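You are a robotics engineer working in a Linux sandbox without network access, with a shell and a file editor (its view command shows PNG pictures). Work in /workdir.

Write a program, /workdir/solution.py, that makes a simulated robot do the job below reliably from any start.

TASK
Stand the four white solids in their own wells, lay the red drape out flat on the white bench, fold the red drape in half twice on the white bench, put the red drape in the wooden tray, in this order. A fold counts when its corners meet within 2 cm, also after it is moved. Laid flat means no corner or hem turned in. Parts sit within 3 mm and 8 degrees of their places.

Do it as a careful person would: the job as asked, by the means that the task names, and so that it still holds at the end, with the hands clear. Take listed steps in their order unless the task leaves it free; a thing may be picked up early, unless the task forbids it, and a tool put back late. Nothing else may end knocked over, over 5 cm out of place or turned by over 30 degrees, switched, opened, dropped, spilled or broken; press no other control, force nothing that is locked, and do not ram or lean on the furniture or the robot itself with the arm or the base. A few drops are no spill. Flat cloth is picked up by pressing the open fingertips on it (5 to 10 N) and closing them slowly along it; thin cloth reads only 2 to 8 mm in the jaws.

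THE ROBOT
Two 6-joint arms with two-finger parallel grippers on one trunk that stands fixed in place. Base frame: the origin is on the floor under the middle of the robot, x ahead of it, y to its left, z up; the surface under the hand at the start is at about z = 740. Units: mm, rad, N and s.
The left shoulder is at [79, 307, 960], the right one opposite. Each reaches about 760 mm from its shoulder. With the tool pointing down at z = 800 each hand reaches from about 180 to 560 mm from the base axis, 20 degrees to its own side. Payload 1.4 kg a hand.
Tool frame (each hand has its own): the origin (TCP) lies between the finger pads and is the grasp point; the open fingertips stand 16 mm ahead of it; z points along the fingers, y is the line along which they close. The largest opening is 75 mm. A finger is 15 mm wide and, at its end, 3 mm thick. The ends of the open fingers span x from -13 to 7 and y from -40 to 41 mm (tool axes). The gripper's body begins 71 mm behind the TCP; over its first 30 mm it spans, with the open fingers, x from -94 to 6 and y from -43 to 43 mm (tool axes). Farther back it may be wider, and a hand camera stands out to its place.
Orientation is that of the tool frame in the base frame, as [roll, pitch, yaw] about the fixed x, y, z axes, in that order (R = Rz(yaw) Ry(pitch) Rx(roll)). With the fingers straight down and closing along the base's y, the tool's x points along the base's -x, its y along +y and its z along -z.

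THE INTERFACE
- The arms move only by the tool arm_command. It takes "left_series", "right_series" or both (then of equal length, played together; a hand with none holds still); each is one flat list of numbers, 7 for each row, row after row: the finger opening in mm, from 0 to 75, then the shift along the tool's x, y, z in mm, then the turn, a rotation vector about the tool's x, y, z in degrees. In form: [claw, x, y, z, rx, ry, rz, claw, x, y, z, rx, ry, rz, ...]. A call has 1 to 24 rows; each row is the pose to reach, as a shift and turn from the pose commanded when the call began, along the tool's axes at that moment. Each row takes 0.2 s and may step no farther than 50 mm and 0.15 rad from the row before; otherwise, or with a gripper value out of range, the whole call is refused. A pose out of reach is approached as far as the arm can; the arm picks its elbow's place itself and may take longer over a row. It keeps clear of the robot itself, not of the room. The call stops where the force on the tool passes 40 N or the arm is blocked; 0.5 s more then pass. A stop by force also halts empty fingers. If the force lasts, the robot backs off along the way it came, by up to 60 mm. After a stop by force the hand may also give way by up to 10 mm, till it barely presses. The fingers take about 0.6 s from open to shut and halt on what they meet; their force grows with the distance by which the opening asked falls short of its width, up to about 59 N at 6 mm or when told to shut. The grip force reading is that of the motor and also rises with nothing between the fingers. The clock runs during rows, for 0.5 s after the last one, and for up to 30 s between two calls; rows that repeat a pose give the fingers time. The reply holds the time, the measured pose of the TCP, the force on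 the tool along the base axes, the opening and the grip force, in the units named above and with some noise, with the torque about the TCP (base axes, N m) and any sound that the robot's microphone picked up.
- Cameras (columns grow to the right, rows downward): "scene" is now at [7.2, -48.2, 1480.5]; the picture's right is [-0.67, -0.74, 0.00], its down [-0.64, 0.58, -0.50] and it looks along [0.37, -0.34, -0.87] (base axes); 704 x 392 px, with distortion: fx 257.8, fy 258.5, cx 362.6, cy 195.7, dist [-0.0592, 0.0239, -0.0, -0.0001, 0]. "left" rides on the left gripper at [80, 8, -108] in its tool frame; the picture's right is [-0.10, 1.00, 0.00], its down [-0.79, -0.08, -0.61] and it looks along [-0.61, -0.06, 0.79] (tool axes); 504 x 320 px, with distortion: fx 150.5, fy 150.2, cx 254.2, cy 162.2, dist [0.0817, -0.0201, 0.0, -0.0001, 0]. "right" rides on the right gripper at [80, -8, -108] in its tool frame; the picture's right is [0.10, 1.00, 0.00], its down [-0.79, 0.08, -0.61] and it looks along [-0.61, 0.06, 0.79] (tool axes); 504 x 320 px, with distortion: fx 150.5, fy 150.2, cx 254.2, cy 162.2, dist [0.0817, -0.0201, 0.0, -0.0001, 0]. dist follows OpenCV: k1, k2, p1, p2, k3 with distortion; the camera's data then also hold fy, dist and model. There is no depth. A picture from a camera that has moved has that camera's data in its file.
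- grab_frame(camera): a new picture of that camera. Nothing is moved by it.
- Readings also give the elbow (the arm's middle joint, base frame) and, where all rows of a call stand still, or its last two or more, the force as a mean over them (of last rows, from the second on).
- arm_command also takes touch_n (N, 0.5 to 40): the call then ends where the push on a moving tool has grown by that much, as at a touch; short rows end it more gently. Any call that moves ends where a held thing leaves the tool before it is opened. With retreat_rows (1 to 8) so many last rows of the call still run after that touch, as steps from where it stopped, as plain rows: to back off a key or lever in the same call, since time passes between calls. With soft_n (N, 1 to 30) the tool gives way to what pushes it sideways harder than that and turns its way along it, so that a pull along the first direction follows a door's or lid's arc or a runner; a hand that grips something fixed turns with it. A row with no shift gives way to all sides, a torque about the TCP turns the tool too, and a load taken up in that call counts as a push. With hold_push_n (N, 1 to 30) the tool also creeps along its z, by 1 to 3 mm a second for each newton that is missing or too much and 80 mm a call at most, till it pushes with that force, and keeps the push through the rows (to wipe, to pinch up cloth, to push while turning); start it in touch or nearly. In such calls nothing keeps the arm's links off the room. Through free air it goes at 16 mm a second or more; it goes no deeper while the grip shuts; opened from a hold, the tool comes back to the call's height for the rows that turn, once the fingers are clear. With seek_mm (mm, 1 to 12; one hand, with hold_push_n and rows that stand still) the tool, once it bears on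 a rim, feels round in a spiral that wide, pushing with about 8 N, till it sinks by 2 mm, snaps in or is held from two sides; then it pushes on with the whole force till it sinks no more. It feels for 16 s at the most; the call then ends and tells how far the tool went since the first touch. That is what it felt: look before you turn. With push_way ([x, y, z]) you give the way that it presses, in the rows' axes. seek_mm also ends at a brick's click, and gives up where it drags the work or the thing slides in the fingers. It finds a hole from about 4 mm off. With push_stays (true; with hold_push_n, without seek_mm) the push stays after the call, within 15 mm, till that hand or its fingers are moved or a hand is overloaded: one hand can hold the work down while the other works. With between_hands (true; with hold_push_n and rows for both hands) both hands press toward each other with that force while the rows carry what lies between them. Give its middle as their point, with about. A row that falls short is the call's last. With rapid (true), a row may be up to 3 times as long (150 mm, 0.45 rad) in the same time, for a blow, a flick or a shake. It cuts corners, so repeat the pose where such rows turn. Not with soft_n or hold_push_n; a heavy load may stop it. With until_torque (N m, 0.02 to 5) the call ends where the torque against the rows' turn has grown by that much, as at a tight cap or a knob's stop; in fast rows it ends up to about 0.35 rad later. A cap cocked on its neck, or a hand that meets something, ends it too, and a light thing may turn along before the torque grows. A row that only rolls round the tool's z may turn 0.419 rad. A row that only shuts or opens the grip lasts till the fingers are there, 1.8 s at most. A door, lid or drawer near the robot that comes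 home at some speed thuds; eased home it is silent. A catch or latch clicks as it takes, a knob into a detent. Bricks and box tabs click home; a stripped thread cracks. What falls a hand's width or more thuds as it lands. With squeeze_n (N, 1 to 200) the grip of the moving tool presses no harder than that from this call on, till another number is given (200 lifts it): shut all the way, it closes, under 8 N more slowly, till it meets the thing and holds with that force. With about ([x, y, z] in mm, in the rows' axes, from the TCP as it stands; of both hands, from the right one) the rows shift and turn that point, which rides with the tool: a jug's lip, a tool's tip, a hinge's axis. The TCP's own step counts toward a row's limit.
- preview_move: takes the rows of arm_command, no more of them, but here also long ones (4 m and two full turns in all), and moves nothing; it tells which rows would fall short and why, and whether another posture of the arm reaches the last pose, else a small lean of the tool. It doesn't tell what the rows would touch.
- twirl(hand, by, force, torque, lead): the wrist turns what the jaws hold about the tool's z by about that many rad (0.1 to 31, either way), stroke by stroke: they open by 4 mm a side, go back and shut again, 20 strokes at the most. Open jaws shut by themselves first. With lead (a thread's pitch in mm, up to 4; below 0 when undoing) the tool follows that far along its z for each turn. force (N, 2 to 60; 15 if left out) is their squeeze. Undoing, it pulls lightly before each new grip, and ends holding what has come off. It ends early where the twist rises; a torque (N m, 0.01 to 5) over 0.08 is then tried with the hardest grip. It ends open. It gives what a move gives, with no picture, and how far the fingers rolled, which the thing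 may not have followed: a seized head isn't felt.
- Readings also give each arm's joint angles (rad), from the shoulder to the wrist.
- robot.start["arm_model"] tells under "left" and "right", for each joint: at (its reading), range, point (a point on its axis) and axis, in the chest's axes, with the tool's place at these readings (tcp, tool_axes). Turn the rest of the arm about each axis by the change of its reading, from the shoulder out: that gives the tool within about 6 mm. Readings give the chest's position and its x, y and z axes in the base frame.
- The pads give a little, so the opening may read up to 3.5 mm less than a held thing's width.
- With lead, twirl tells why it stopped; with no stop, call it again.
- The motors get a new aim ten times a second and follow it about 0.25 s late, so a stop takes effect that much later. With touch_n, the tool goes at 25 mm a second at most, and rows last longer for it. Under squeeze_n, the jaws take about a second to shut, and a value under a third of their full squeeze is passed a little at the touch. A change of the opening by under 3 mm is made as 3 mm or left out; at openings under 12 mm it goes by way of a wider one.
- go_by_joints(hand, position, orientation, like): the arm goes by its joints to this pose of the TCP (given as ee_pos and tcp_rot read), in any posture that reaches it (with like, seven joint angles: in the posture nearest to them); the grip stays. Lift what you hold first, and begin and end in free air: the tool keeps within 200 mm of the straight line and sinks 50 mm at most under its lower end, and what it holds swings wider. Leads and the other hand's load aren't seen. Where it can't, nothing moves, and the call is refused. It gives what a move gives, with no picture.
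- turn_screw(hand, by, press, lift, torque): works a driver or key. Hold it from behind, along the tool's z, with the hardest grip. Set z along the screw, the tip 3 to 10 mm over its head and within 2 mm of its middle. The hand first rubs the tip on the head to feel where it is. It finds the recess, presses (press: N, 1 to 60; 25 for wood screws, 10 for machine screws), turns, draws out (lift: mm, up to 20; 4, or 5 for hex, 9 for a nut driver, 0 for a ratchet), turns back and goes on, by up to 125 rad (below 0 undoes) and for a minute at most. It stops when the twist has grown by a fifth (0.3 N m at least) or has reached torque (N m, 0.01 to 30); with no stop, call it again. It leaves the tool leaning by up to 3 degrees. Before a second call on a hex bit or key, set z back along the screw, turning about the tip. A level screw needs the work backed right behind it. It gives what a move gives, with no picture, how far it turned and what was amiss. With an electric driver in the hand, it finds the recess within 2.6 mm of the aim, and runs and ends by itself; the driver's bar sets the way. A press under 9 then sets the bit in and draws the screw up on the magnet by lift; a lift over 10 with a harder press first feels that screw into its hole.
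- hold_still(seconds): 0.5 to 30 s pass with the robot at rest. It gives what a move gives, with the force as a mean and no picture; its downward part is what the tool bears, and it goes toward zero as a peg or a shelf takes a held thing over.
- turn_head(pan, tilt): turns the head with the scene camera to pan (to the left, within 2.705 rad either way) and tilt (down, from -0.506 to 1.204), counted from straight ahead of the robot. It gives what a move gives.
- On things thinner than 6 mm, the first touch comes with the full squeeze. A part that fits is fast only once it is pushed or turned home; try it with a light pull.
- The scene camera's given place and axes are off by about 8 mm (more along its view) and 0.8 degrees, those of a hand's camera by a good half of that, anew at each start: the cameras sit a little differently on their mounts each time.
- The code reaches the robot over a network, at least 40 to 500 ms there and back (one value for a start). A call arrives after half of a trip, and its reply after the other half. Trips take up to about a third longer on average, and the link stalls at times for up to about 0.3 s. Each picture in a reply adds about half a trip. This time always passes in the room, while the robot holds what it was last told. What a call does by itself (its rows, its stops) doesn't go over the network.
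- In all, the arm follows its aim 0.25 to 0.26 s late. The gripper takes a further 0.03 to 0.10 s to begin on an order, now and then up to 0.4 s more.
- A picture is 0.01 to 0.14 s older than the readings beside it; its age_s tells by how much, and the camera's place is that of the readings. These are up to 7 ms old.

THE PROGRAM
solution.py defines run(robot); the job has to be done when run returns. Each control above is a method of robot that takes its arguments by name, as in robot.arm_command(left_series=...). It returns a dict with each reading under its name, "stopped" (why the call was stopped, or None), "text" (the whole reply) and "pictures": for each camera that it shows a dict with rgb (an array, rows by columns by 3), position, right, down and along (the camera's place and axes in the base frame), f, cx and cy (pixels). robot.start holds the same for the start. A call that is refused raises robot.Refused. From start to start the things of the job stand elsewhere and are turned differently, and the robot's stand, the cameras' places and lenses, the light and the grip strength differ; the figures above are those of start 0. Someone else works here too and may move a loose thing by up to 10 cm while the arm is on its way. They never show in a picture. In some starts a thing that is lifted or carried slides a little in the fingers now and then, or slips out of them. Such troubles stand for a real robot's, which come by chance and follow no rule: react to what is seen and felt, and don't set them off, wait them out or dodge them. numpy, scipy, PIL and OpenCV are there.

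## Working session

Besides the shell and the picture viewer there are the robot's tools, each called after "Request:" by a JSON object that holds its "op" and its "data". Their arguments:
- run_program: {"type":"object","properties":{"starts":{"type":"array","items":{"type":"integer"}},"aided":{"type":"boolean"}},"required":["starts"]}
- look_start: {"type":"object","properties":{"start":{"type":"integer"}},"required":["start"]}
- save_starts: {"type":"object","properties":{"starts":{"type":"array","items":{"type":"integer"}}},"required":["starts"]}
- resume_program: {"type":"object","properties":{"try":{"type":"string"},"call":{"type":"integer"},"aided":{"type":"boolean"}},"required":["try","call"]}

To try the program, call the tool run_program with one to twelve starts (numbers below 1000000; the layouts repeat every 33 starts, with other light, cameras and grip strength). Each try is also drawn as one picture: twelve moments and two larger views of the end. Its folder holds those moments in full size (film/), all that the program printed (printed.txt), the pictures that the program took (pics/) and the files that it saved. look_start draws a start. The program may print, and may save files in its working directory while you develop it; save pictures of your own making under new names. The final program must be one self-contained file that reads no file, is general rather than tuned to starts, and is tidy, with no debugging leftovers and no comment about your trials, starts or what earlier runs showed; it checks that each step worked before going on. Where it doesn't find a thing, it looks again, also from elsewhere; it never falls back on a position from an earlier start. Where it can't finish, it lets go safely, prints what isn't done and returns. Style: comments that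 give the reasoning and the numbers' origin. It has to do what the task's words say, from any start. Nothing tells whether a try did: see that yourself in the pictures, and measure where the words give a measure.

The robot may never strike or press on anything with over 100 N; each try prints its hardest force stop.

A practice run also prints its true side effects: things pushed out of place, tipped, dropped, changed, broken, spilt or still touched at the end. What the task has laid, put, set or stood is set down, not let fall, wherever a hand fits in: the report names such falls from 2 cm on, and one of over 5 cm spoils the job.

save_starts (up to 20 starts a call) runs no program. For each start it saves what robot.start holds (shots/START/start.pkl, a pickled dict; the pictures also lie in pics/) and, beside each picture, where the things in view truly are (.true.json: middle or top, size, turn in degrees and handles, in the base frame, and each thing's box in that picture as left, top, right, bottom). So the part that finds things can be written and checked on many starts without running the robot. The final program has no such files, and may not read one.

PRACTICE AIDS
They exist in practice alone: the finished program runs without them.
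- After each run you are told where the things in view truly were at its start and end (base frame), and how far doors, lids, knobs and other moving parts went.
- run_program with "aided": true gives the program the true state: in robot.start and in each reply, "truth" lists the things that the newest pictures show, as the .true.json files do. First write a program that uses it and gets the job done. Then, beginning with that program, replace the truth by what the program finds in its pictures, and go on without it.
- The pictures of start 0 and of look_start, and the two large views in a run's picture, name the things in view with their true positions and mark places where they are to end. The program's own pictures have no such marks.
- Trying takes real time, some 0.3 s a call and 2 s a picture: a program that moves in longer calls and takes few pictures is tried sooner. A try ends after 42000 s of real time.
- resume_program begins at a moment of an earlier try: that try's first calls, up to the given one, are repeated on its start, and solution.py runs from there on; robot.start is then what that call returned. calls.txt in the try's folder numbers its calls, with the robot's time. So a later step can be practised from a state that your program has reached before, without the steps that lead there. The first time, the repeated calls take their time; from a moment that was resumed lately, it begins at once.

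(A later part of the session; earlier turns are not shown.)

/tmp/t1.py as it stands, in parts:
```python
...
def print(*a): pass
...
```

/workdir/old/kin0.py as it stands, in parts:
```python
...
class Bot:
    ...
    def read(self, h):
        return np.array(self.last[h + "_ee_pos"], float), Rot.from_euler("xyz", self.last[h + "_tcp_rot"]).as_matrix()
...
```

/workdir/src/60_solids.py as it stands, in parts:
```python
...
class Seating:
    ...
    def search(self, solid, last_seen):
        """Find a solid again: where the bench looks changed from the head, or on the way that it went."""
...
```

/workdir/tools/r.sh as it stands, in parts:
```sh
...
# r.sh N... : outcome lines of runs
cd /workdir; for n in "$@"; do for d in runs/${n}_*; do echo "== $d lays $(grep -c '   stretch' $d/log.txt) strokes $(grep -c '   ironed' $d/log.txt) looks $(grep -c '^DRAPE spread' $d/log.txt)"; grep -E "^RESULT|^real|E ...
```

Request:
{"op": "run_program", "data": {"starts": [0,4,12,20,24,8,13,15,17,21,22,25], "aided": true}}

```text
start 0: the program ran to its end; ended at 1043 s after 417 calls; force stops 0; side effects: drape tray was pushed out of place; drape is still touched; picture: runs/153_start0/film.png
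truly, at the start (base frame, mm): wooden holder middle [661.0, -84.0, 752.0], turned -14.0 degrees; white cube middle [446.0, 107.0, 770.0], turned -65.0 degrees; white cylinder middle [517.0, 72.0, 783.0], turned -159.0 degrees; white six-sided prism middle [587.0, 165.0, 779.0], turned -21.0 degrees; white ball middle [507.0, 202.0, 774.0], turned -136.0 degrees; red drape middle [317.0, -185.0, 758.0], its own corners [[366.0, -192.0, 741.0], [332.0, -60.0, 741.0], [288.0, -206.0, 748.0], [332.0, -317.0, 741.0]], 23% lying open; white bench top [450.0, -252.0, 740.0], turned 45.0 degrees; parts board middle [504.0, 144.0, 747.0], turned -136.0 degrees; wooden tray middle [86.0, -474.0, 754.0], turned -145.0 degrees
truly, at the end (base frame, mm): wooden holder middle [687.0, -3.0, 752.0], turned -15.0 degrees; white cube middle [446.0, 107.0, 770.0], turned -65.0 degrees; white cylinder middle [517.0, 72.0, 783.0], turned -159.0 degrees; white six-sided prism middle [587.0, 165.0, 779.0], turned -21.0 degrees; white ball middle [507.0, 202.0, 774.0], turned -136.0 degrees; red drape middle [461.0, -296.0, 1014.0], its own corners [[454.0, -165.0, 1074.0], [438.0, -436.0, 1104.0], [467.0, -490.0, 848.0], [472.0, -130.0, 823.0]], 10% lying open; white bench top [450.0, -252.0, 740.0], turned 45.0 degrees

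start 4: the program ran to its end; ended at 1020 s after 432 calls; force stops 0; side effects: drape is still touched; picture: runs/153_start4/film.png
truly, at the start (base frame, mm): wooden holder middle [675.0, -124.0, 752.0], turned -144.0 degrees; white cube middle [500.0, 125.0, 770.0], turned -140.0 degrees; white cylinder middle [552.0, 65.0, 783.0], turned -140.0 degrees; white six-sided prism middle [616.0, 119.0, 779.0], turned -140.0 degrees; white ball middle [564.0, 180.0, 774.0], turned -140.0 degrees; red drape middle [442.0, -210.0, 760.0], its own corners [[471.0, -201.0, 743.0], [428.0, -83.0, 741.0], [404.0, -267.0, 741.0], [458.0, -322.0, 741.0]], 24% lying open; white bench top [485.0, -287.0, 740.0], turned 45.0 degrees; wooden tray middle [97.0, -487.0, 754.0], turned -133.0 degrees
truly, at the end (base frame, mm): wooden holder middle [750.0, -107.0, 752.0], turned -143.0 degrees; white cylinder middle [552.0, 65.0, 783.0], turned -140.0 degrees; white six-sided prism middle [616.0, 119.0, 779.0], turned -140.0 degrees; red drape middle [483.0, -295.0, 743.0], its own corners [[726.0, -412.0, 741.0], [584.0, -78.0, 741.0], [318.0, -199.0, 741.0], [386.0, -486.0, 753.0]], 85% lying open; white bench top [485.0, -287.0, 740.0], turned 45.0 degrees; drape tray top [63.0, -508.0, 745.0], turned -133.0 degrees; wooden tray middle [63.0, -508.0, 754.0], turned -133.0 degrees; parts board middle [558.0, 122.0, 747.0], turned -140.0 degrees

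start 12: the program ran to its end; ended at 1082 s after 478 calls; force stops 0; side effects: drape tray was pushed out of place; drape is still touched; picture: runs/153_start12/film.png
truly, at the start (base frame, mm): wooden holder middle [694.0, -7.0, 752.0], turned -88.0 degrees; white cube middle [471.0, 70.0, 770.0], turned 42.0 degrees; white cylinder middle [548.0, 86.0, 783.0], turned 43.0 degrees; white six-sided prism middle [617.0, 148.0, 776.0], turned 62.0 degrees; white ball middle [525.0, 169.0, 774.0], turned -136.0 degrees; red drape middle [408.0, -255.0, 760.0], its own corners [[449.0, -245.0, 741.0], [424.0, -126.0, 741.0], [361.0, -336.0, 741.0], [458.0, -386.0, 741.0]], 25% lying open; white bench top [485.0, -287.0, 740.0], turned 45.0 degrees; wooden tray middle [138.0, -466.0, 754.0], turned -143.0 degrees; parts board middle [523.0, 111.0, 747.0], turned -136.0 degrees
truly, at the end (base frame, mm): wooden holder middle [694.0, -7.0, 752.0], turned -88.0 degrees; white cylinder middle [548.0, 86.0, 783.0], turned 43.0 degrees; white six-sided prism middle [617.0, 148.0, 776.0], turned 62.0 degrees; red drape middle [520.0, -250.0, 761.0], its own corners [[475.0, -118.0, 790.0], [576.0, -446.0, 776.0], [380.0, -259.0, 743.0], [475.0, -201.0, 741.0]], 24% lying open; white bench top [485.0, -287.0, 740.0], turned 45.0 degrees; parts board middle [523.0, 111.0, 747.0], turned -136.0 degrees

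start 20: the program ran to its end; ended at 1068 s after 501 calls; force stops 0; side effects: drape is still touched; picture: runs/153_start20/film.png
truly, at the start (base frame, mm): wooden holder middle [631.0, -84.0, 752.0], turned 132.0 degrees; white cube middle [442.0, 113.0, 770.0], turned -123.0 degrees; white cylinder middle [521.0, 65.0, 783.0], turned -149.0 degrees; white six-sided prism middle [581.0, 191.0, 775.0], turned 76.0 degrees; white ball middle [487.0, 184.0, 774.0], turned -123.0 degrees; red drape middle [388.0, -148.0, 759.0], its own corners [[426.0, -140.0, 741.0], [390.0, -20.0, 741.0], [356.0, -201.0, 741.0], [439.0, -264.0, 741.0]], 23% lying open; white bench top [450.0, -252.0, 740.0], turned 45.0 degrees; wooden tray middle [120.0, -465.0, 754.0], turned -136.0 degrees; parts board middle [498.0, 127.0, 747.0], turned -123.0 degrees
truly, at the end (base frame, mm): wooden holder middle [683.0, 28.0, 752.0], turned 135.0 degrees; white cylinder middle [521.0, 65.0, 783.0], turned -149.0 degrees; white six-sided prism middle [581.0, 191.0, 775.0], turned 76.0 degrees; red drape middle [520.0, -237.0, 747.0], its own corners [[617.0, -364.0, 748.0], [467.0, -417.0, 740.0], [389.0, -109.0, 740.0], [589.0, -196.0, 749.0]], 52% lying open; white bench top [450.0, -252.0, 740.0], turned 45.0 degrees; drape tray top [121.0, -494.0, 745.0], turned -154.0 degrees; parts board middle [498.0, 127.0, 747.0], turned -123.0 degrees; wooden tray middle [121.0, -494.0, 754.0], turned -154.0 degrees

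start 24: the program ran to its end; ended at 1070 s after 481 calls; force stops 0; side effects: drape tray was pushed out of place; drape is still touched; picture: runs/153_start24/film.png
truly, at the start (base frame, mm): wooden holder middle [662.0, -125.0, 752.0], turned -28.0 degrees; white cube middle [512.0, 66.0, 770.0], turned 73.0 degrees; white cylinder middle [580.0, 27.0, 783.0], turned -96.0 degrees; white six-sided prism middle [602.0, 104.0, 779.0], turned -24.0 degrees; white ball middle [491.0, -37.0, 764.0], turned 113.0 degrees; red drape middle [409.0, -275.0, 758.0], its own corners [[452.0, -277.0, 741.0], [420.0, -153.0, 742.0], [374.0, -276.0, 741.0], [434.0, -417.0, 741.0]], 23% lying open; white bench top [450.0, -323.0, 740.0], turned 45.0 degrees; wooden tray middle [93.0, -464.0, 754.0], turned -133.0 degrees; parts board middle [532.0, 65.0, 747.0], turned -121.0 degrees
truly, at the end (base frame, mm): wooden holder middle [698.0, -67.0, 752.0], turned -27.0 degrees; white cube middle [512.0, 66.0, 770.0], turned 73.0 degrees; white cylinder middle [580.0, 27.0, 783.0], turned -96.0 degrees; white six-sided prism middle [602.0, 104.0, 779.0], turned -24.0 degrees; white ball middle [491.0, -37.0, 764.0], turned 113.0 degrees; red drape middle [377.0, -360.0, 994.0], its own corners [[379.0, -214.0, 1141.0], [379.0, -209.0, 815.0], [390.0, -425.0, 818.0], [376.0, -466.0, 1149.0]], 12% lying open; white bench top [450.0, -323.0, 740.0], turned 45.0 degrees

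start 8: the program ran to its end; ended at 964 s after 435 calls; force stops 0; side effects: drape tray was pushed out of place; drape is still touched; picture: runs/153_start8/film.png
truly, at the start (base frame, mm): wooden holder middle [496.0, 481.0, 752.0], turned 59.0 degrees; white cube middle [223.0, 565.0, 770.0], turned -101.0 degrees; white cylinder middle [326.0, 507.0, 783.0], turned 50.0 degrees; white six-sided prism middle [317.0, 632.0, 779.0], turned -101.0 degrees; white ball middle [239.0, 647.0, 774.0], turned -101.0 degrees; red drape middle [423.0, 198.0, 763.0], its own corners [[479.0, 216.0, 741.0], [354.0, 290.0, 741.0], [411.0, 169.0, 741.0], [533.0, 114.0, 745.0]], 20% lying open; drape tray top [358.0, -39.0, 745.0], turned -81.0 degrees; wooden tray middle [358.0, -39.0, 754.0], turned -81.0 degrees; parts board middle [270.0, 598.0, 747.0], turned -101.0 degrees
truly, at the end (base frame, mm): wooden holder middle [496.0, 481.0, 752.0], turned 59.0 degrees; white cube middle [223.0, 565.0, 770.0], turned -101.0 degrees; white cylinder middle [324.0, 510.0, 783.0], turned 51.0 degrees; white six-sided prism middle [317.0, 632.0, 779.0], turned -101.0 degrees; white ball middle [239.0, 647.0, 774.0], turned -101.0 degrees; red drape middle [501.0, 99.0, 742.0], its own corners [[277.0, -54.0, 741.0], [373.0, 301.0, 741.0], [671.0, 266.0, 755.0], [577.0, -84.0, 744.0]], 86% lying open; white bench top [496.0, 240.0, 740.0], turned 90.0 degrees; wooden tray middle [350.0, -273.0, 754.0], turned -83.0 degrees; parts board middle [270.0, 598.0, 747.0], turned -101.0 degrees

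start 13: the program ran to its end; ended at 649 s after 315 calls; force stops 0; side effects: none; picture: runs/153_start13/film.png
truly, at the start (base frame, mm): wooden holder middle [520.0, 469.0, 752.0], turned -16.0 degrees; white cube middle [220.0, 420.0, 770.0], turned -90.0 degrees; white cylinder middle [300.0, 421.0, 783.0], turned -90.0 degrees; white six-sided prism middle [321.0, 556.0, 776.0], turned -94.0 degrees; white ball middle [219.0, 504.0, 774.0], turned -90.0 degrees; red drape middle [450.0, 168.0, 758.0], its own corners [[489.0, 214.0, 741.0], [359.0, 281.0, 741.0], [456.0, 122.0, 743.0], [552.0, 99.0, 741.0]], 24% lying open; drape tray top [337.0, -213.0, 745.0], turned -81.0 degrees; parts board middle [259.0, 462.0, 747.0], turned -90.0 degrees; wooden tray middle [337.0, -213.0, 754.0], turned -81.0 degrees
truly, at the end (base frame, mm): wooden holder middle [520.0, 469.0, 752.0], turned -16.0 degrees; white cube middle [220.0, 420.0, 770.0], turned -90.0 degrees; white cylinder middle [300.0, 421.0, 783.0], turned -90.0 degrees; white six-sided prism middle [321.0, 556.0, 776.0], turned -94.0 degrees; white ball middle [219.0, 504.0, 774.0], turned -90.0 degrees; red drape middle [347.0, -206.0, 747.0], its own corners [[460.0, -272.0, 748.0], [461.0, -276.0, 750.0], [456.0, -283.0, 746.0], [461.0, -275.0, 747.0]], 26% lying open; white bench top [496.0, 140.0, 740.0], turned 90.0 degrees; drape tray top [337.0, -211.0, 745.0], turned -80.0 degrees; parts board middle [259.0, 462.0, 747.0], turned -90.0 degrees

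start 15: the program ran to its end; ended at 709 s after 338 calls; force stops 0; side effects: none; picture: runs/153_start15/film.png
truly, at the start (base frame, mm): wooden holder middle [507.0, 439.0, 752.0], turned 53.0 degrees; white cube middle [227.0, 448.0, 770.0], turned -78.0 degrees; white cylinder middle [305.0, 464.0, 783.0], turned -78.0 degrees; white six-sided prism middle [288.0, 546.0, 779.0], turned -78.0 degrees; white ball middle [210.0, 530.0, 774.0], turned -78.0 degrees; red drape middle [419.0, 212.0, 762.0], its own corners [[450.0, 242.0, 741.0], [333.0, 298.0, 741.0], [423.0, 146.0, 741.0], [508.0, 136.0, 761.0]], 22% lying open; drape tray top [359.0, -166.0, 745.0], turned -107.0 degrees; wooden tray middle [359.0, -166.0, 754.0], turned -107.0 degrees; parts board middle [258.0, 497.0, 747.0], turned -78.0 degrees
truly, at the end (base frame, mm): wooden holder middle [507.0, 439.0, 752.0], turned 53.0 degrees; white cube middle [227.0, 448.0, 770.0], turned -78.0 degrees; white cylinder middle [305.0, 464.0, 783.0], turned -78.0 degrees; white six-sided prism middle [288.0, 546.0, 779.0], turned -78.0 degrees; white ball middle [210.0, 530.0, 774.0], turned -78.0 degrees; red drape middle [365.0, -174.0, 747.0], its own corners [[434.0, -284.0, 747.0], [436.0, -286.0, 748.0], [432.0, -287.0, 746.0], [437.0, -285.0, 746.0]], 26% lying open; white bench top [496.0, 190.0, 740.0], turned 90.0 degrees; drape tray top [352.0, -166.0, 745.0], turned -105.0 degrees; parts board middle [258.0, 497.0, 747.0], turned -78.0 degrees

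start 17: the program ran to its end; ended at 920 s after 368 calls; force stops 0; side effects: drape tray was pushed out of place; drape is still touched; picture: runs/153_start17/film.png
truly, at the start (base frame, mm): wooden holder middle [519.0, 490.0, 752.0], turned -80.0 degrees; white cube middle [237.0, 444.0, 770.0], turned -16.0 degrees; white cylinder middle [310.0, 382.0, 780.0], turned -139.0 degrees; white six-sided prism middle [355.0, 456.0, 776.0], turned 164.0 degrees; white ball middle [346.0, 527.0, 772.0], turned -108.0 degrees; red drape middle [449.0, 74.0, 763.0], its own corners [[497.0, 111.0, 741.0], [377.0, 179.0, 741.0], [445.0, 47.0, 747.0], [540.0, -10.0, 751.0]], 21% lying open; white bench top [496.0, 140.0, 740.0], turned 90.0 degrees; drape tray top [364.0, -207.0, 745.0], turned -72.0 degrees; parts board middle [268.0, 490.0, 747.0], turned -102.0 degrees; wooden tray middle [364.0, -207.0, 754.0], turned -72.0 degrees
truly, at the end (base frame, mm): wooden holder middle [519.0, 490.0, 752.0], turned -80.0 degrees; white cube middle [234.0, 452.0, 770.0], turned -17.0 degrees; white cylinder middle [286.0, 400.0, 780.0], turned -144.0 degrees; white six-sided prism middle [355.0, 459.0, 775.0], turned 159.0 degrees; white ball middle [345.0, 532.0, 772.0], turned -109.0 degrees; red drape middle [471.0, 136.0, 742.0], its own corners [[681.0, 304.0, 747.0], [346.0, 307.0, 741.0], [343.0, -7.0, 740.0], [640.0, -70.0, 741.0]], 89% lying open; white bench top [496.0, 140.0, 740.0], turned 90.0 degrees; drape tray top [364.0, -273.0, 745.0], turned -71.0 degrees; parts board middle [265.0, 500.0, 747.0], turned -102.0 degrees; wooden tray middle [364.0, -273.0, 754.0], turned -71.0 degrees

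start 21: the program ran to its end; ended at 1051 s after 477 calls; force stops 0; side effects: none; picture: runs/153_start21/film.png
truly, at the start (base frame, mm): wooden holder middle [526.0, 472.0, 752.0], turned -5.0 degrees; white cube middle [250.0, 425.0, 770.0], turned -76.0 degrees; white cylinder middle [328.0, 444.0, 783.0], turned -76.0 degrees; white six-sided prism middle [300.0, 514.0, 779.0], turned -121.0 degrees; white ball middle [230.0, 506.0, 774.0], turned -76.0 degrees; red drape middle [376.0, 95.0, 760.0], its own corners [[393.0, 128.0, 741.0], [284.0, 193.0, 741.0], [386.0, 21.0, 741.0], [491.0, 45.0, 741.0]], 23% lying open; white bench top [496.0, 140.0, 740.0], turned 90.0 degrees; drape tray top [385.0, -135.0, 745.0], turned -86.0 degrees; parts board middle [279.0, 475.0, 747.0], turned -76.0 degrees; wooden tray middle [385.0, -135.0, 754.0], turned -86.0 degrees
truly, at the end (base frame, mm): wooden holder middle [526.0, 472.0, 752.0], turned -5.0 degrees; white cube middle [250.0, 425.0, 770.0], turned -76.0 degrees; white cylinder middle [328.0, 444.0, 783.0], turned -76.0 degrees; white six-sided prism middle [300.0, 514.0, 779.0], turned -121.0 degrees; white ball middle [230.0, 506.0, 774.0], turned -76.0 degrees; red drape middle [398.0, -147.0, 748.0], its own corners [[493.0, -237.0, 750.0], [492.0, -229.0, 764.0], [494.0, -238.0, 746.0], [494.0, -237.0, 748.0]], 26% lying open; white bench top [496.0, 140.0, 740.0], turned 90.0 degrees; drape tray top [390.0, -133.0, 745.0], turned -86.0 degrees; parts board middle [279.0, 475.0, 747.0], turned -76.0 degrees

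start 22: the program ran to its end; ended at 960 s after 437 calls; force stops 0; side effects: drape tray was pushed out of place; drape is still touched; picture: runs/153_start22/film.png
truly, at the start (base frame, mm): wooden holder middle [509.0, 375.0, 752.0], turned 46.0 degrees; white cube middle [259.0, 423.0, 770.0], turned -74.0 degrees; white cylinder middle [346.0, 413.0, 783.0], turned -16.0 degrees; white six-sided prism middle [315.0, 492.0, 779.0], turned 1.0 degrees; white ball middle [216.0, 537.0, 772.0], turned 27.0 degrees; red drape middle [343.0, 108.0, 761.0], its own corners [[361.0, 133.0, 741.0], [255.0, 196.0, 741.0], [350.0, 43.0, 741.0], [438.0, 59.0, 741.0]], 20% lying open; white bench top [496.0, 140.0, 740.0], turned 90.0 degrees; drape tray top [378.0, -130.0, 745.0], turned -105.0 degrees; parts board middle [286.0, 475.0, 747.0], turned -74.0 degrees; wooden tray middle [378.0, -130.0, 754.0], turned -105.0 degrees
truly, at the end (base frame, mm): wooden holder middle [509.0, 375.0, 752.0], turned 46.0 degrees; white cube middle [259.0, 423.0, 770.0], turned -74.0 degrees; white cylinder middle [346.0, 413.0, 783.0], turned -16.0 degrees; white six-sided prism middle [315.0, 492.0, 779.0], turned 1.0 degrees; white ball middle [216.0, 537.0, 772.0], turned 27.0 degrees; red drape middle [500.0, 27.0, 743.0], its own corners [[340.0, 182.0, 754.0], [667.0, 186.0, 750.0], [676.0, -180.0, 741.0], [341.0, -102.0, 750.0]], 88% lying open; white bench top [496.0, 140.0, 740.0], turned 90.0 degrees; drape tray top [278.0, -338.0, 745.0], turned -91.0 degrees; wooden tray middle [278.0, -338.0, 754.0], turned -91.0 degrees; parts board middle [286.0, 475.0, 747.0], turned -74.0 degrees

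start 25: the program ran to its end; ended at 996 s after 466 calls; force stops 0; side effects: drape tray was pushed out of place; drape is still touched; picture: runs/153_start25/film.png
truly, at the start (base frame, mm): wooden holder middle [505.0, 603.0, 752.0], turned -71.0 degrees; white cube middle [228.0, 540.0, 770.0], turned -98.0 degrees; white cylinder middle [324.0, 528.0, 783.0], turned -11.0 degrees; white six-sided prism middle [328.0, 617.0, 779.0], turned -44.0 degrees; white ball middle [239.0, 623.0, 774.0], turned -98.0 degrees; red drape middle [363.0, 263.0, 761.0], its own corners [[378.0, 292.0, 741.0], [272.0, 344.0, 741.0], [380.0, 200.0, 741.0], [453.0, 199.0, 741.0]], 22% lying open; white bench top [496.0, 240.0, 740.0], turned 90.0 degrees; drape tray top [343.0, -56.0, 745.0], turned -91.0 degrees; wooden tray middle [343.0, -56.0, 754.0], turned -91.0 degrees; parts board middle [273.0, 576.0, 747.0], turned -98.0 degrees
truly, at the end (base frame, mm): wooden holder middle [505.0, 603.0, 752.0], turned -71.0 degrees; white cube middle [228.0, 540.0, 770.0], turned -98.0 degrees; white cylinder middle [324.0, 528.0, 783.0], turned -11.0 degrees; white six-sided prism middle [328.0, 617.0, 779.0], turned -44.0 degrees; white ball middle [239.0, 623.0, 774.0], turned -98.0 degrees; red drape middle [480.0, 234.0, 745.0], its own corners [[424.0, 444.0, 742.0], [536.0, 403.0, 761.0], [448.0, 45.0, 747.0], [357.0, 63.0, 741.0]], 55% lying open; white bench top [496.0, 240.0, 740.0], turned 90.0 degrees; drape tray top [326.0, -139.0, 745.0], turned -92.0 degrees; wooden tray middle [326.0, -139.0, 754.0], turned -92.0 degrees; parts board middle [273.0, 576.0, 747.0], turned -98.0 degrees
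```

```bash
cd /workdir; for d in runs/153_*; do echo "== $d"; grep -E "^RESULT (flat|fold|end)|^real|again|anew|Giving|Letting|^  !|^DONE|check" $d/log.txt | sed 's/RESULT //; s/\. / /g; s/\.\]/]/g; s/  */ /g; s/; the commanded.*//; s/ z \[.*call/ @/; s/ real/ t/' | cut -c1-100 | tr '\n' '|'; echo; done
```

```text
== runs/153_start0
flat [380 385 392 391 540 555] @ 127 t 1094|fold1 [9 9] @ 164 t 1407| check 8|fold2 49 @ 215 t 1926| check 16|Laying the drape out again: the corners of the fold do not meet.|DONE 1 calls 417| self.lay_anew(quad)| File "solution.py", line 2584, in lay_anew|real 4523 cpu 60|
== runs/153_start12
flat [386 388 394 390 544 558] @ 133 t 937|fold1 [5 7] @ 171 t 1225| check 6|fold2 172 @ 223 t 1723| check 53|Laying the drape out again: the corners of the fold do not meet.|flat [392 392 377 355 544 526] @ 278 t 2281|fold1 [2 4] @ 315 t 2542| check 8|fold2 188 @ 369 t 3124| check 115|Laying the drape out again: the corners of the fold do not meet.|DONE 1 calls 478| self.lay_anew(quad)| File "solution.py", line 2586, in lay_anew|real 4502 cpu 39|
== runs/153_start13
flat [382 396 390 389 550 551] @ 133 t 921|fold1 [4 5] @ 172 t 1224| check 7|fold2 28 @ 225 t 1845| check 8|Looking again: the fingers got no cloth.|fold2 13 @ 299 t 2394| check 7|end 13 @ 299 t 2394|DONE 4 calls 315|real 2484 cpu 30|
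== runs/153_start15
flat [389 392 391 392 550 555] @ 175 t 1471|fold1 [4 8] @ 216 t 1820| check 5|fold2 11 @ 272 t 2420| check 5|fold2 6 @ 324 t 2807| check 6|end 6 @ 324 t 2807|DONE 4 calls 338|real 2901 cpu 35|
== runs/153_start17
DONE 1 calls 368| self.lay_anew(quad)| File "solution.py", line 2584, in lay_anew|real 4514 cpu 34|
== runs/153_start20
flat [379 395 396 385 548 552] @ 161 t 999|fold1 [3 6] @ 202 t 1297| check 8|fold2 13 @ 253 t 1759| check 4|Looking again: the fingers got no cloth.|fold2 16 @ 323 t 2341| check 14|end 16 @ 323 t 2341|Laying the drape out again: forced.| ! stopped in row 4 (right hand): the arm was blocked| ! stopped in row 3 (right hand): the arm was blocked|DONE 1 calls 501| self.lay_anew(quad)| File "solution.py", line 2581, in lay_anew|real 4506 cpu 49|
== runs/153_start21
flat [376 390 387 390 550 541] @ 314 t 3113|fold1 [ 8 19] @ 355 t 3440| check 6|fold2 32 @ 412 t 4026| check 8|fold2 20 @ 462 t 4408| check 5|end 20 @ 462 t 4408|DONE 4 calls 477|real 4492 cpu 47|
== runs/153_start22
DONE 1 calls 437| self.lay_anew(quad)| File "solution.py", line 2584, in lay_anew|real 4513 cpu 49|
== runs/153_start24
DONE 1 calls 481| self.lay_anew(quad)| File "solution.py", line 2586, in lay_anew|real 4523 cpu 56|
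== runs/153_start25
flat [382 387 392 389 548 548] @ 125 t 928|fold1 [2 3] @ 162 t 1173| check 7|Laying the drape out again: the middle of the drape is out of reach.|DONE 1 calls 466| self.lay_anew(quad)| File "solution.py", line 2586, in lay_anew|real 4524 cpu 42|
== runs/153_start4
flat [380 392 383 391 545 549] @ 189 t 1546|Laying the drape out again: the drape has slipped from the fingers.|DONE 1 calls 432| self.lay_anew(quad)| File "solution.py", line 2584, in lay_anew|real 4509 cpu 39|
== runs/153_start8
DONE 1 calls 435| self.lay_anew(quad)| File "solution.py", line 2581, in lay_anew|real 4509 cpu 39|
```

```bash
cd /workdir; python3 tools/seq.py 200 153 8 17 22 24
```

```text
(no output)
```

View /workdir/v/a.png

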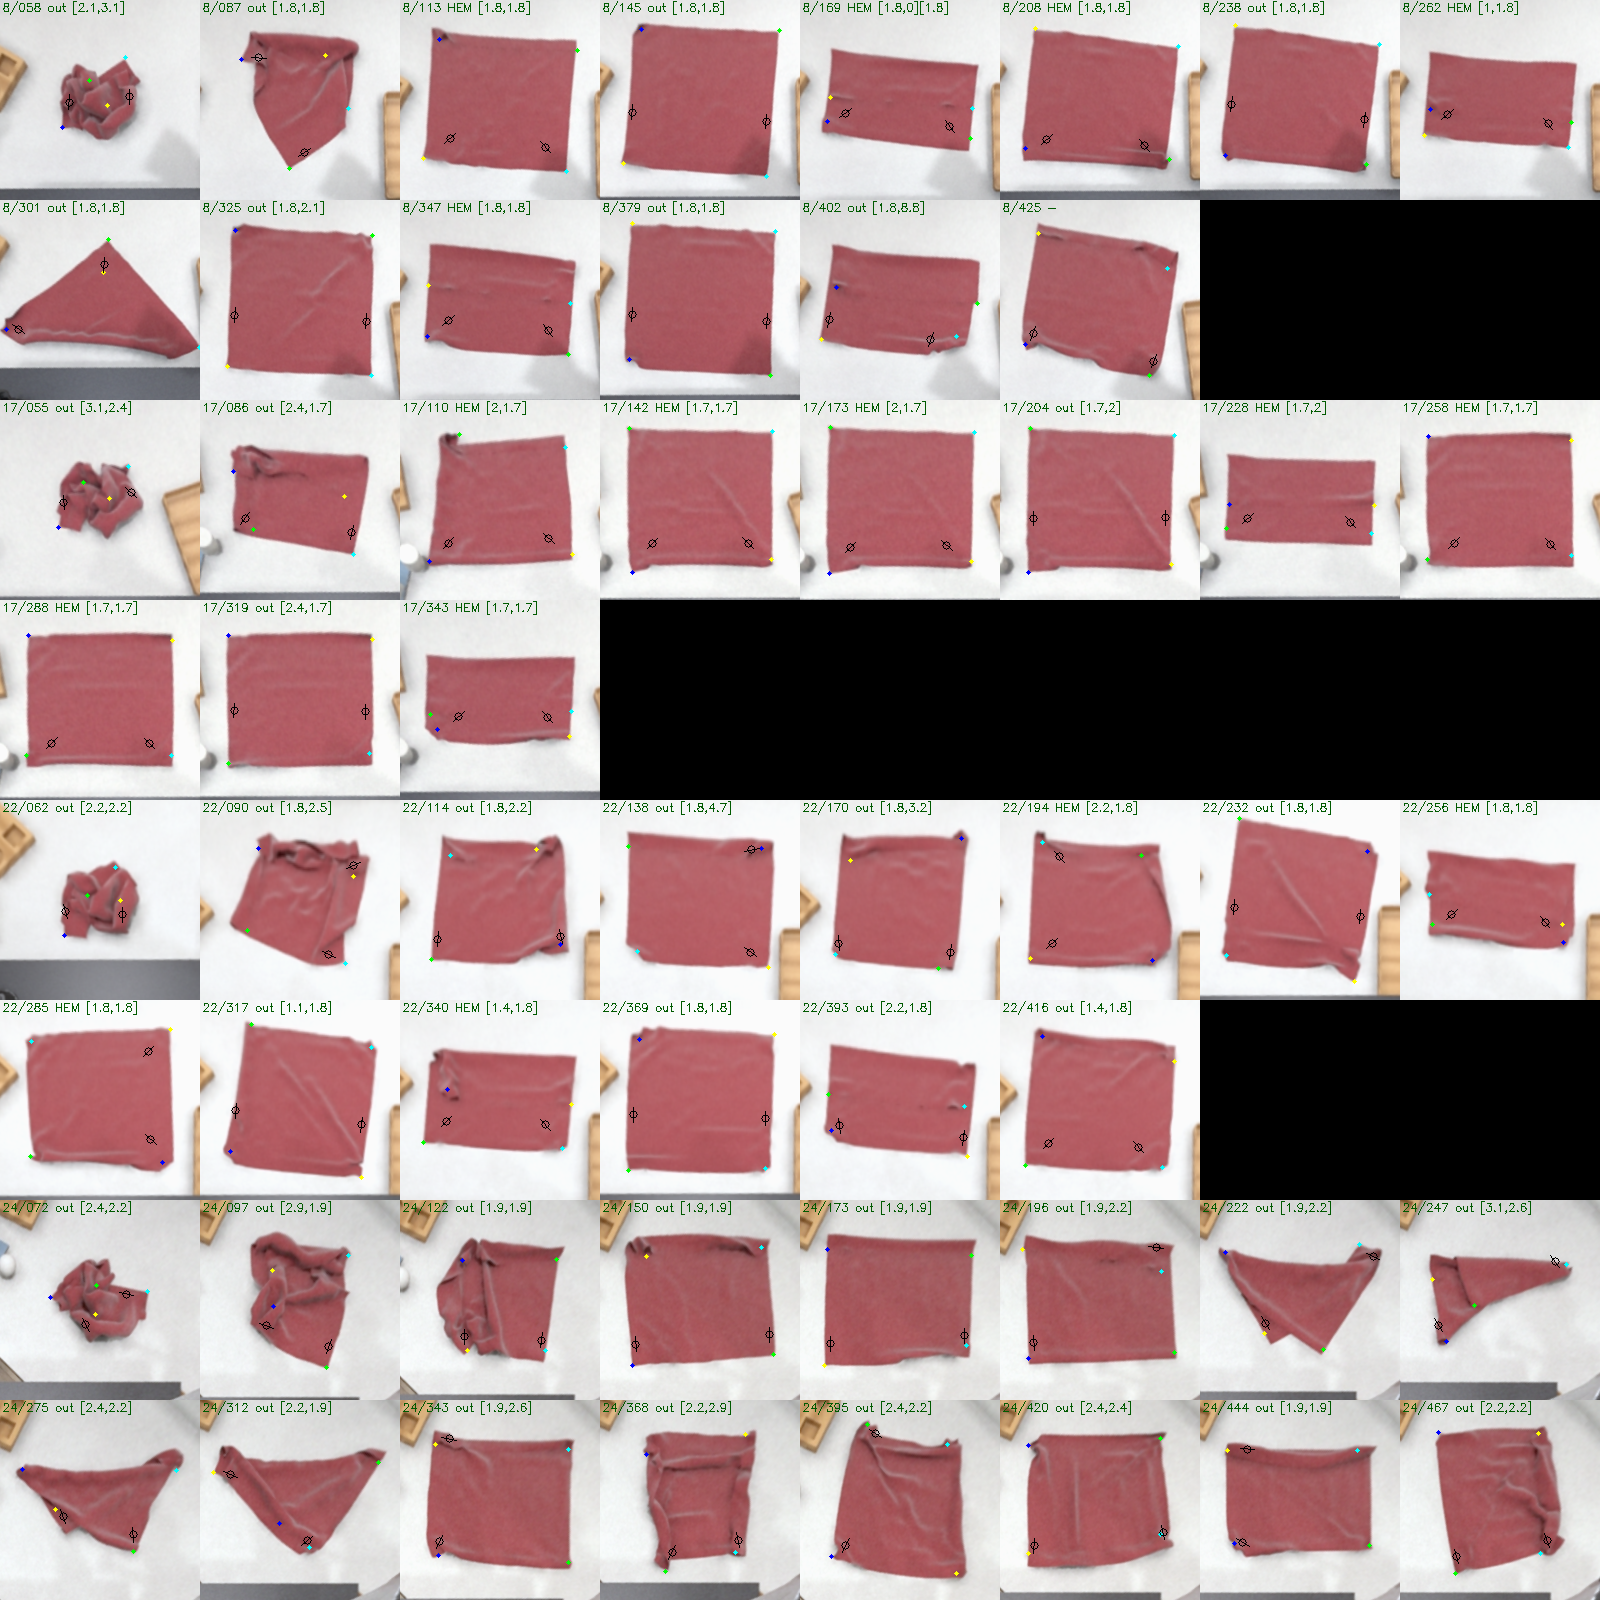

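```bash
cd /workdir
python3 - <<'E'
import re,glob,numpy as np
for s in (8,17,22,0,4,25,21,15,13,20,12):
    t=open('/workdir/runs/153_start%d/log.txt'%s).read(); out=[]
    for part in t.split('DRAPE spread')[1:]:
        m=re.search(r'hangs (\S+)\nT hangs x (\S+) y \S+ z (\S+) top \S+ tip \S+?,\S+?,(\S+)',part)
        if m:
            z=list(map(int,m[3].split(','))); x=list(map(int,m[2].split(','))); i=int(np.argmin(z))
            out.append('%s%s:%d/%d(x%d)'%(re.search(r'call (\d+)',part)[1],'M' if 'MiddlePleat' in part.split('hangs')[0] else '',float(m[1]),int(m[4])-min(z),x[i]))
    print(s,*out)
E
grep -E "^site" runs/153_start*/log.txt | sed 's/runs.153_//; s/.log.txt//; s/array//g'
```

```text
8 58:288/315(x-34) 87:344/350(x-9) 145M:216/242(x-15) 238M:210/207(x-25) 301:368/349(x-59) 325M:224/245(x-13) 379M:240/249(x-15) 402:320/341(x-57)
17 55:224/242(x-40) 86:328/347(x-8) 204M:216/242(x-27) 319M:210/211(x-9)
22 62:320/290(x-7) 90:312/328(x-20) 114:328/326(x-47) 138:352/333(x-27) 170:328/343(x-26) 232M:210/239(x-20) 317M:224/245(x-51) 369M:232/233(x-43) 393:352/358(x-33)
0 64:232/242(x-40) 219:376/365(x-54) 243:368/361(x-57) 267:376/348(x-74) 295:352/364(x-67) 379:376/363(x-71)
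4 88:376/330(x-117) 230:210/212(x-19) 266:312/357(x-24) 354:296/303(x-29)
25 53:216/224(x-32) 182:210/255(x65) 205:210/214(x-16) 290:320/335(x-36) 314M:224/251(x-21) 369:376/358(x-36) 393M:210/232(x-15) 448M:224/252(x-12)
21 62:248/243(x-55) 93:312/341(x-32) 175:320/339(x-15) 227:312/346(x-29) 250M:210/221(x-25)
15 62:256/252(x-47)
13 61:240/227(x-30)
20 87:256/266(x-47) 372:216/242(x-38) 412:328/322(x-53) 443:376/375(x-13) 466:376/325(x-83)
12 58:336/332(x-81) 227:264/272(x-41) 251:368/358(x-53) 373:320/247(x-75) 397:320/335(x-25) 421:210/255(x-5) 447:210/163(x8)
start0:site [ 420. -290.] 0 5.77 15 [([24., 84.]), ([-104. ,   34.7])]
start12:site [ 460. -300.] 15 1.97 2 [([0., 0.]), ([-69.3,   0. ])]
start13:site [460. 140.] -5 0.18 1 [([0., 0.]), ([  0., -52.])]
start15:site [480.  90.] -5 0.47 1 [([0., 0.]), ([ -69.3, -121.3])]
start17:site [440. 150.] 0 0.20 1 [([0., 0.]), ([  0. , -69.3])]
start20:site [ 420. -260.] 0 6.16 3 [([ 48., 108.]), ([ 138.7, -242.7])]
start20:site [ 470. -270.] 15 2.95 7 [([0., 0.]), ([-242.7, -121.3])]
start21:site [440. 140.] 0 0.38 1 [([0., 0.]), ([   0. , -121.3])]
start22:site [470.  40.] -5 0.97 11 [([0., 0.]), ([-104., -208.])]
start24:site [ 420. -350.] 0 5.50 2 [([36., 48.]), ([-121.3,  -17.3])]
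start25:site [470. 240.] -10 0.40 1 [([0., 0.]), ([-17.3, -86.7])]
start4:site [ 460. -310.] 15 4.64 1 [([72.,  0.]), ([-34.7, -17.3])]
start8:site [460. 140.] -5 0.76 2 [([0., 0.]), ([   0., -208.])]
```

```bash
cd /workdir; python3 tools/seq.py 200 153 0 4 25 21 15
```

```text
(no output)
```

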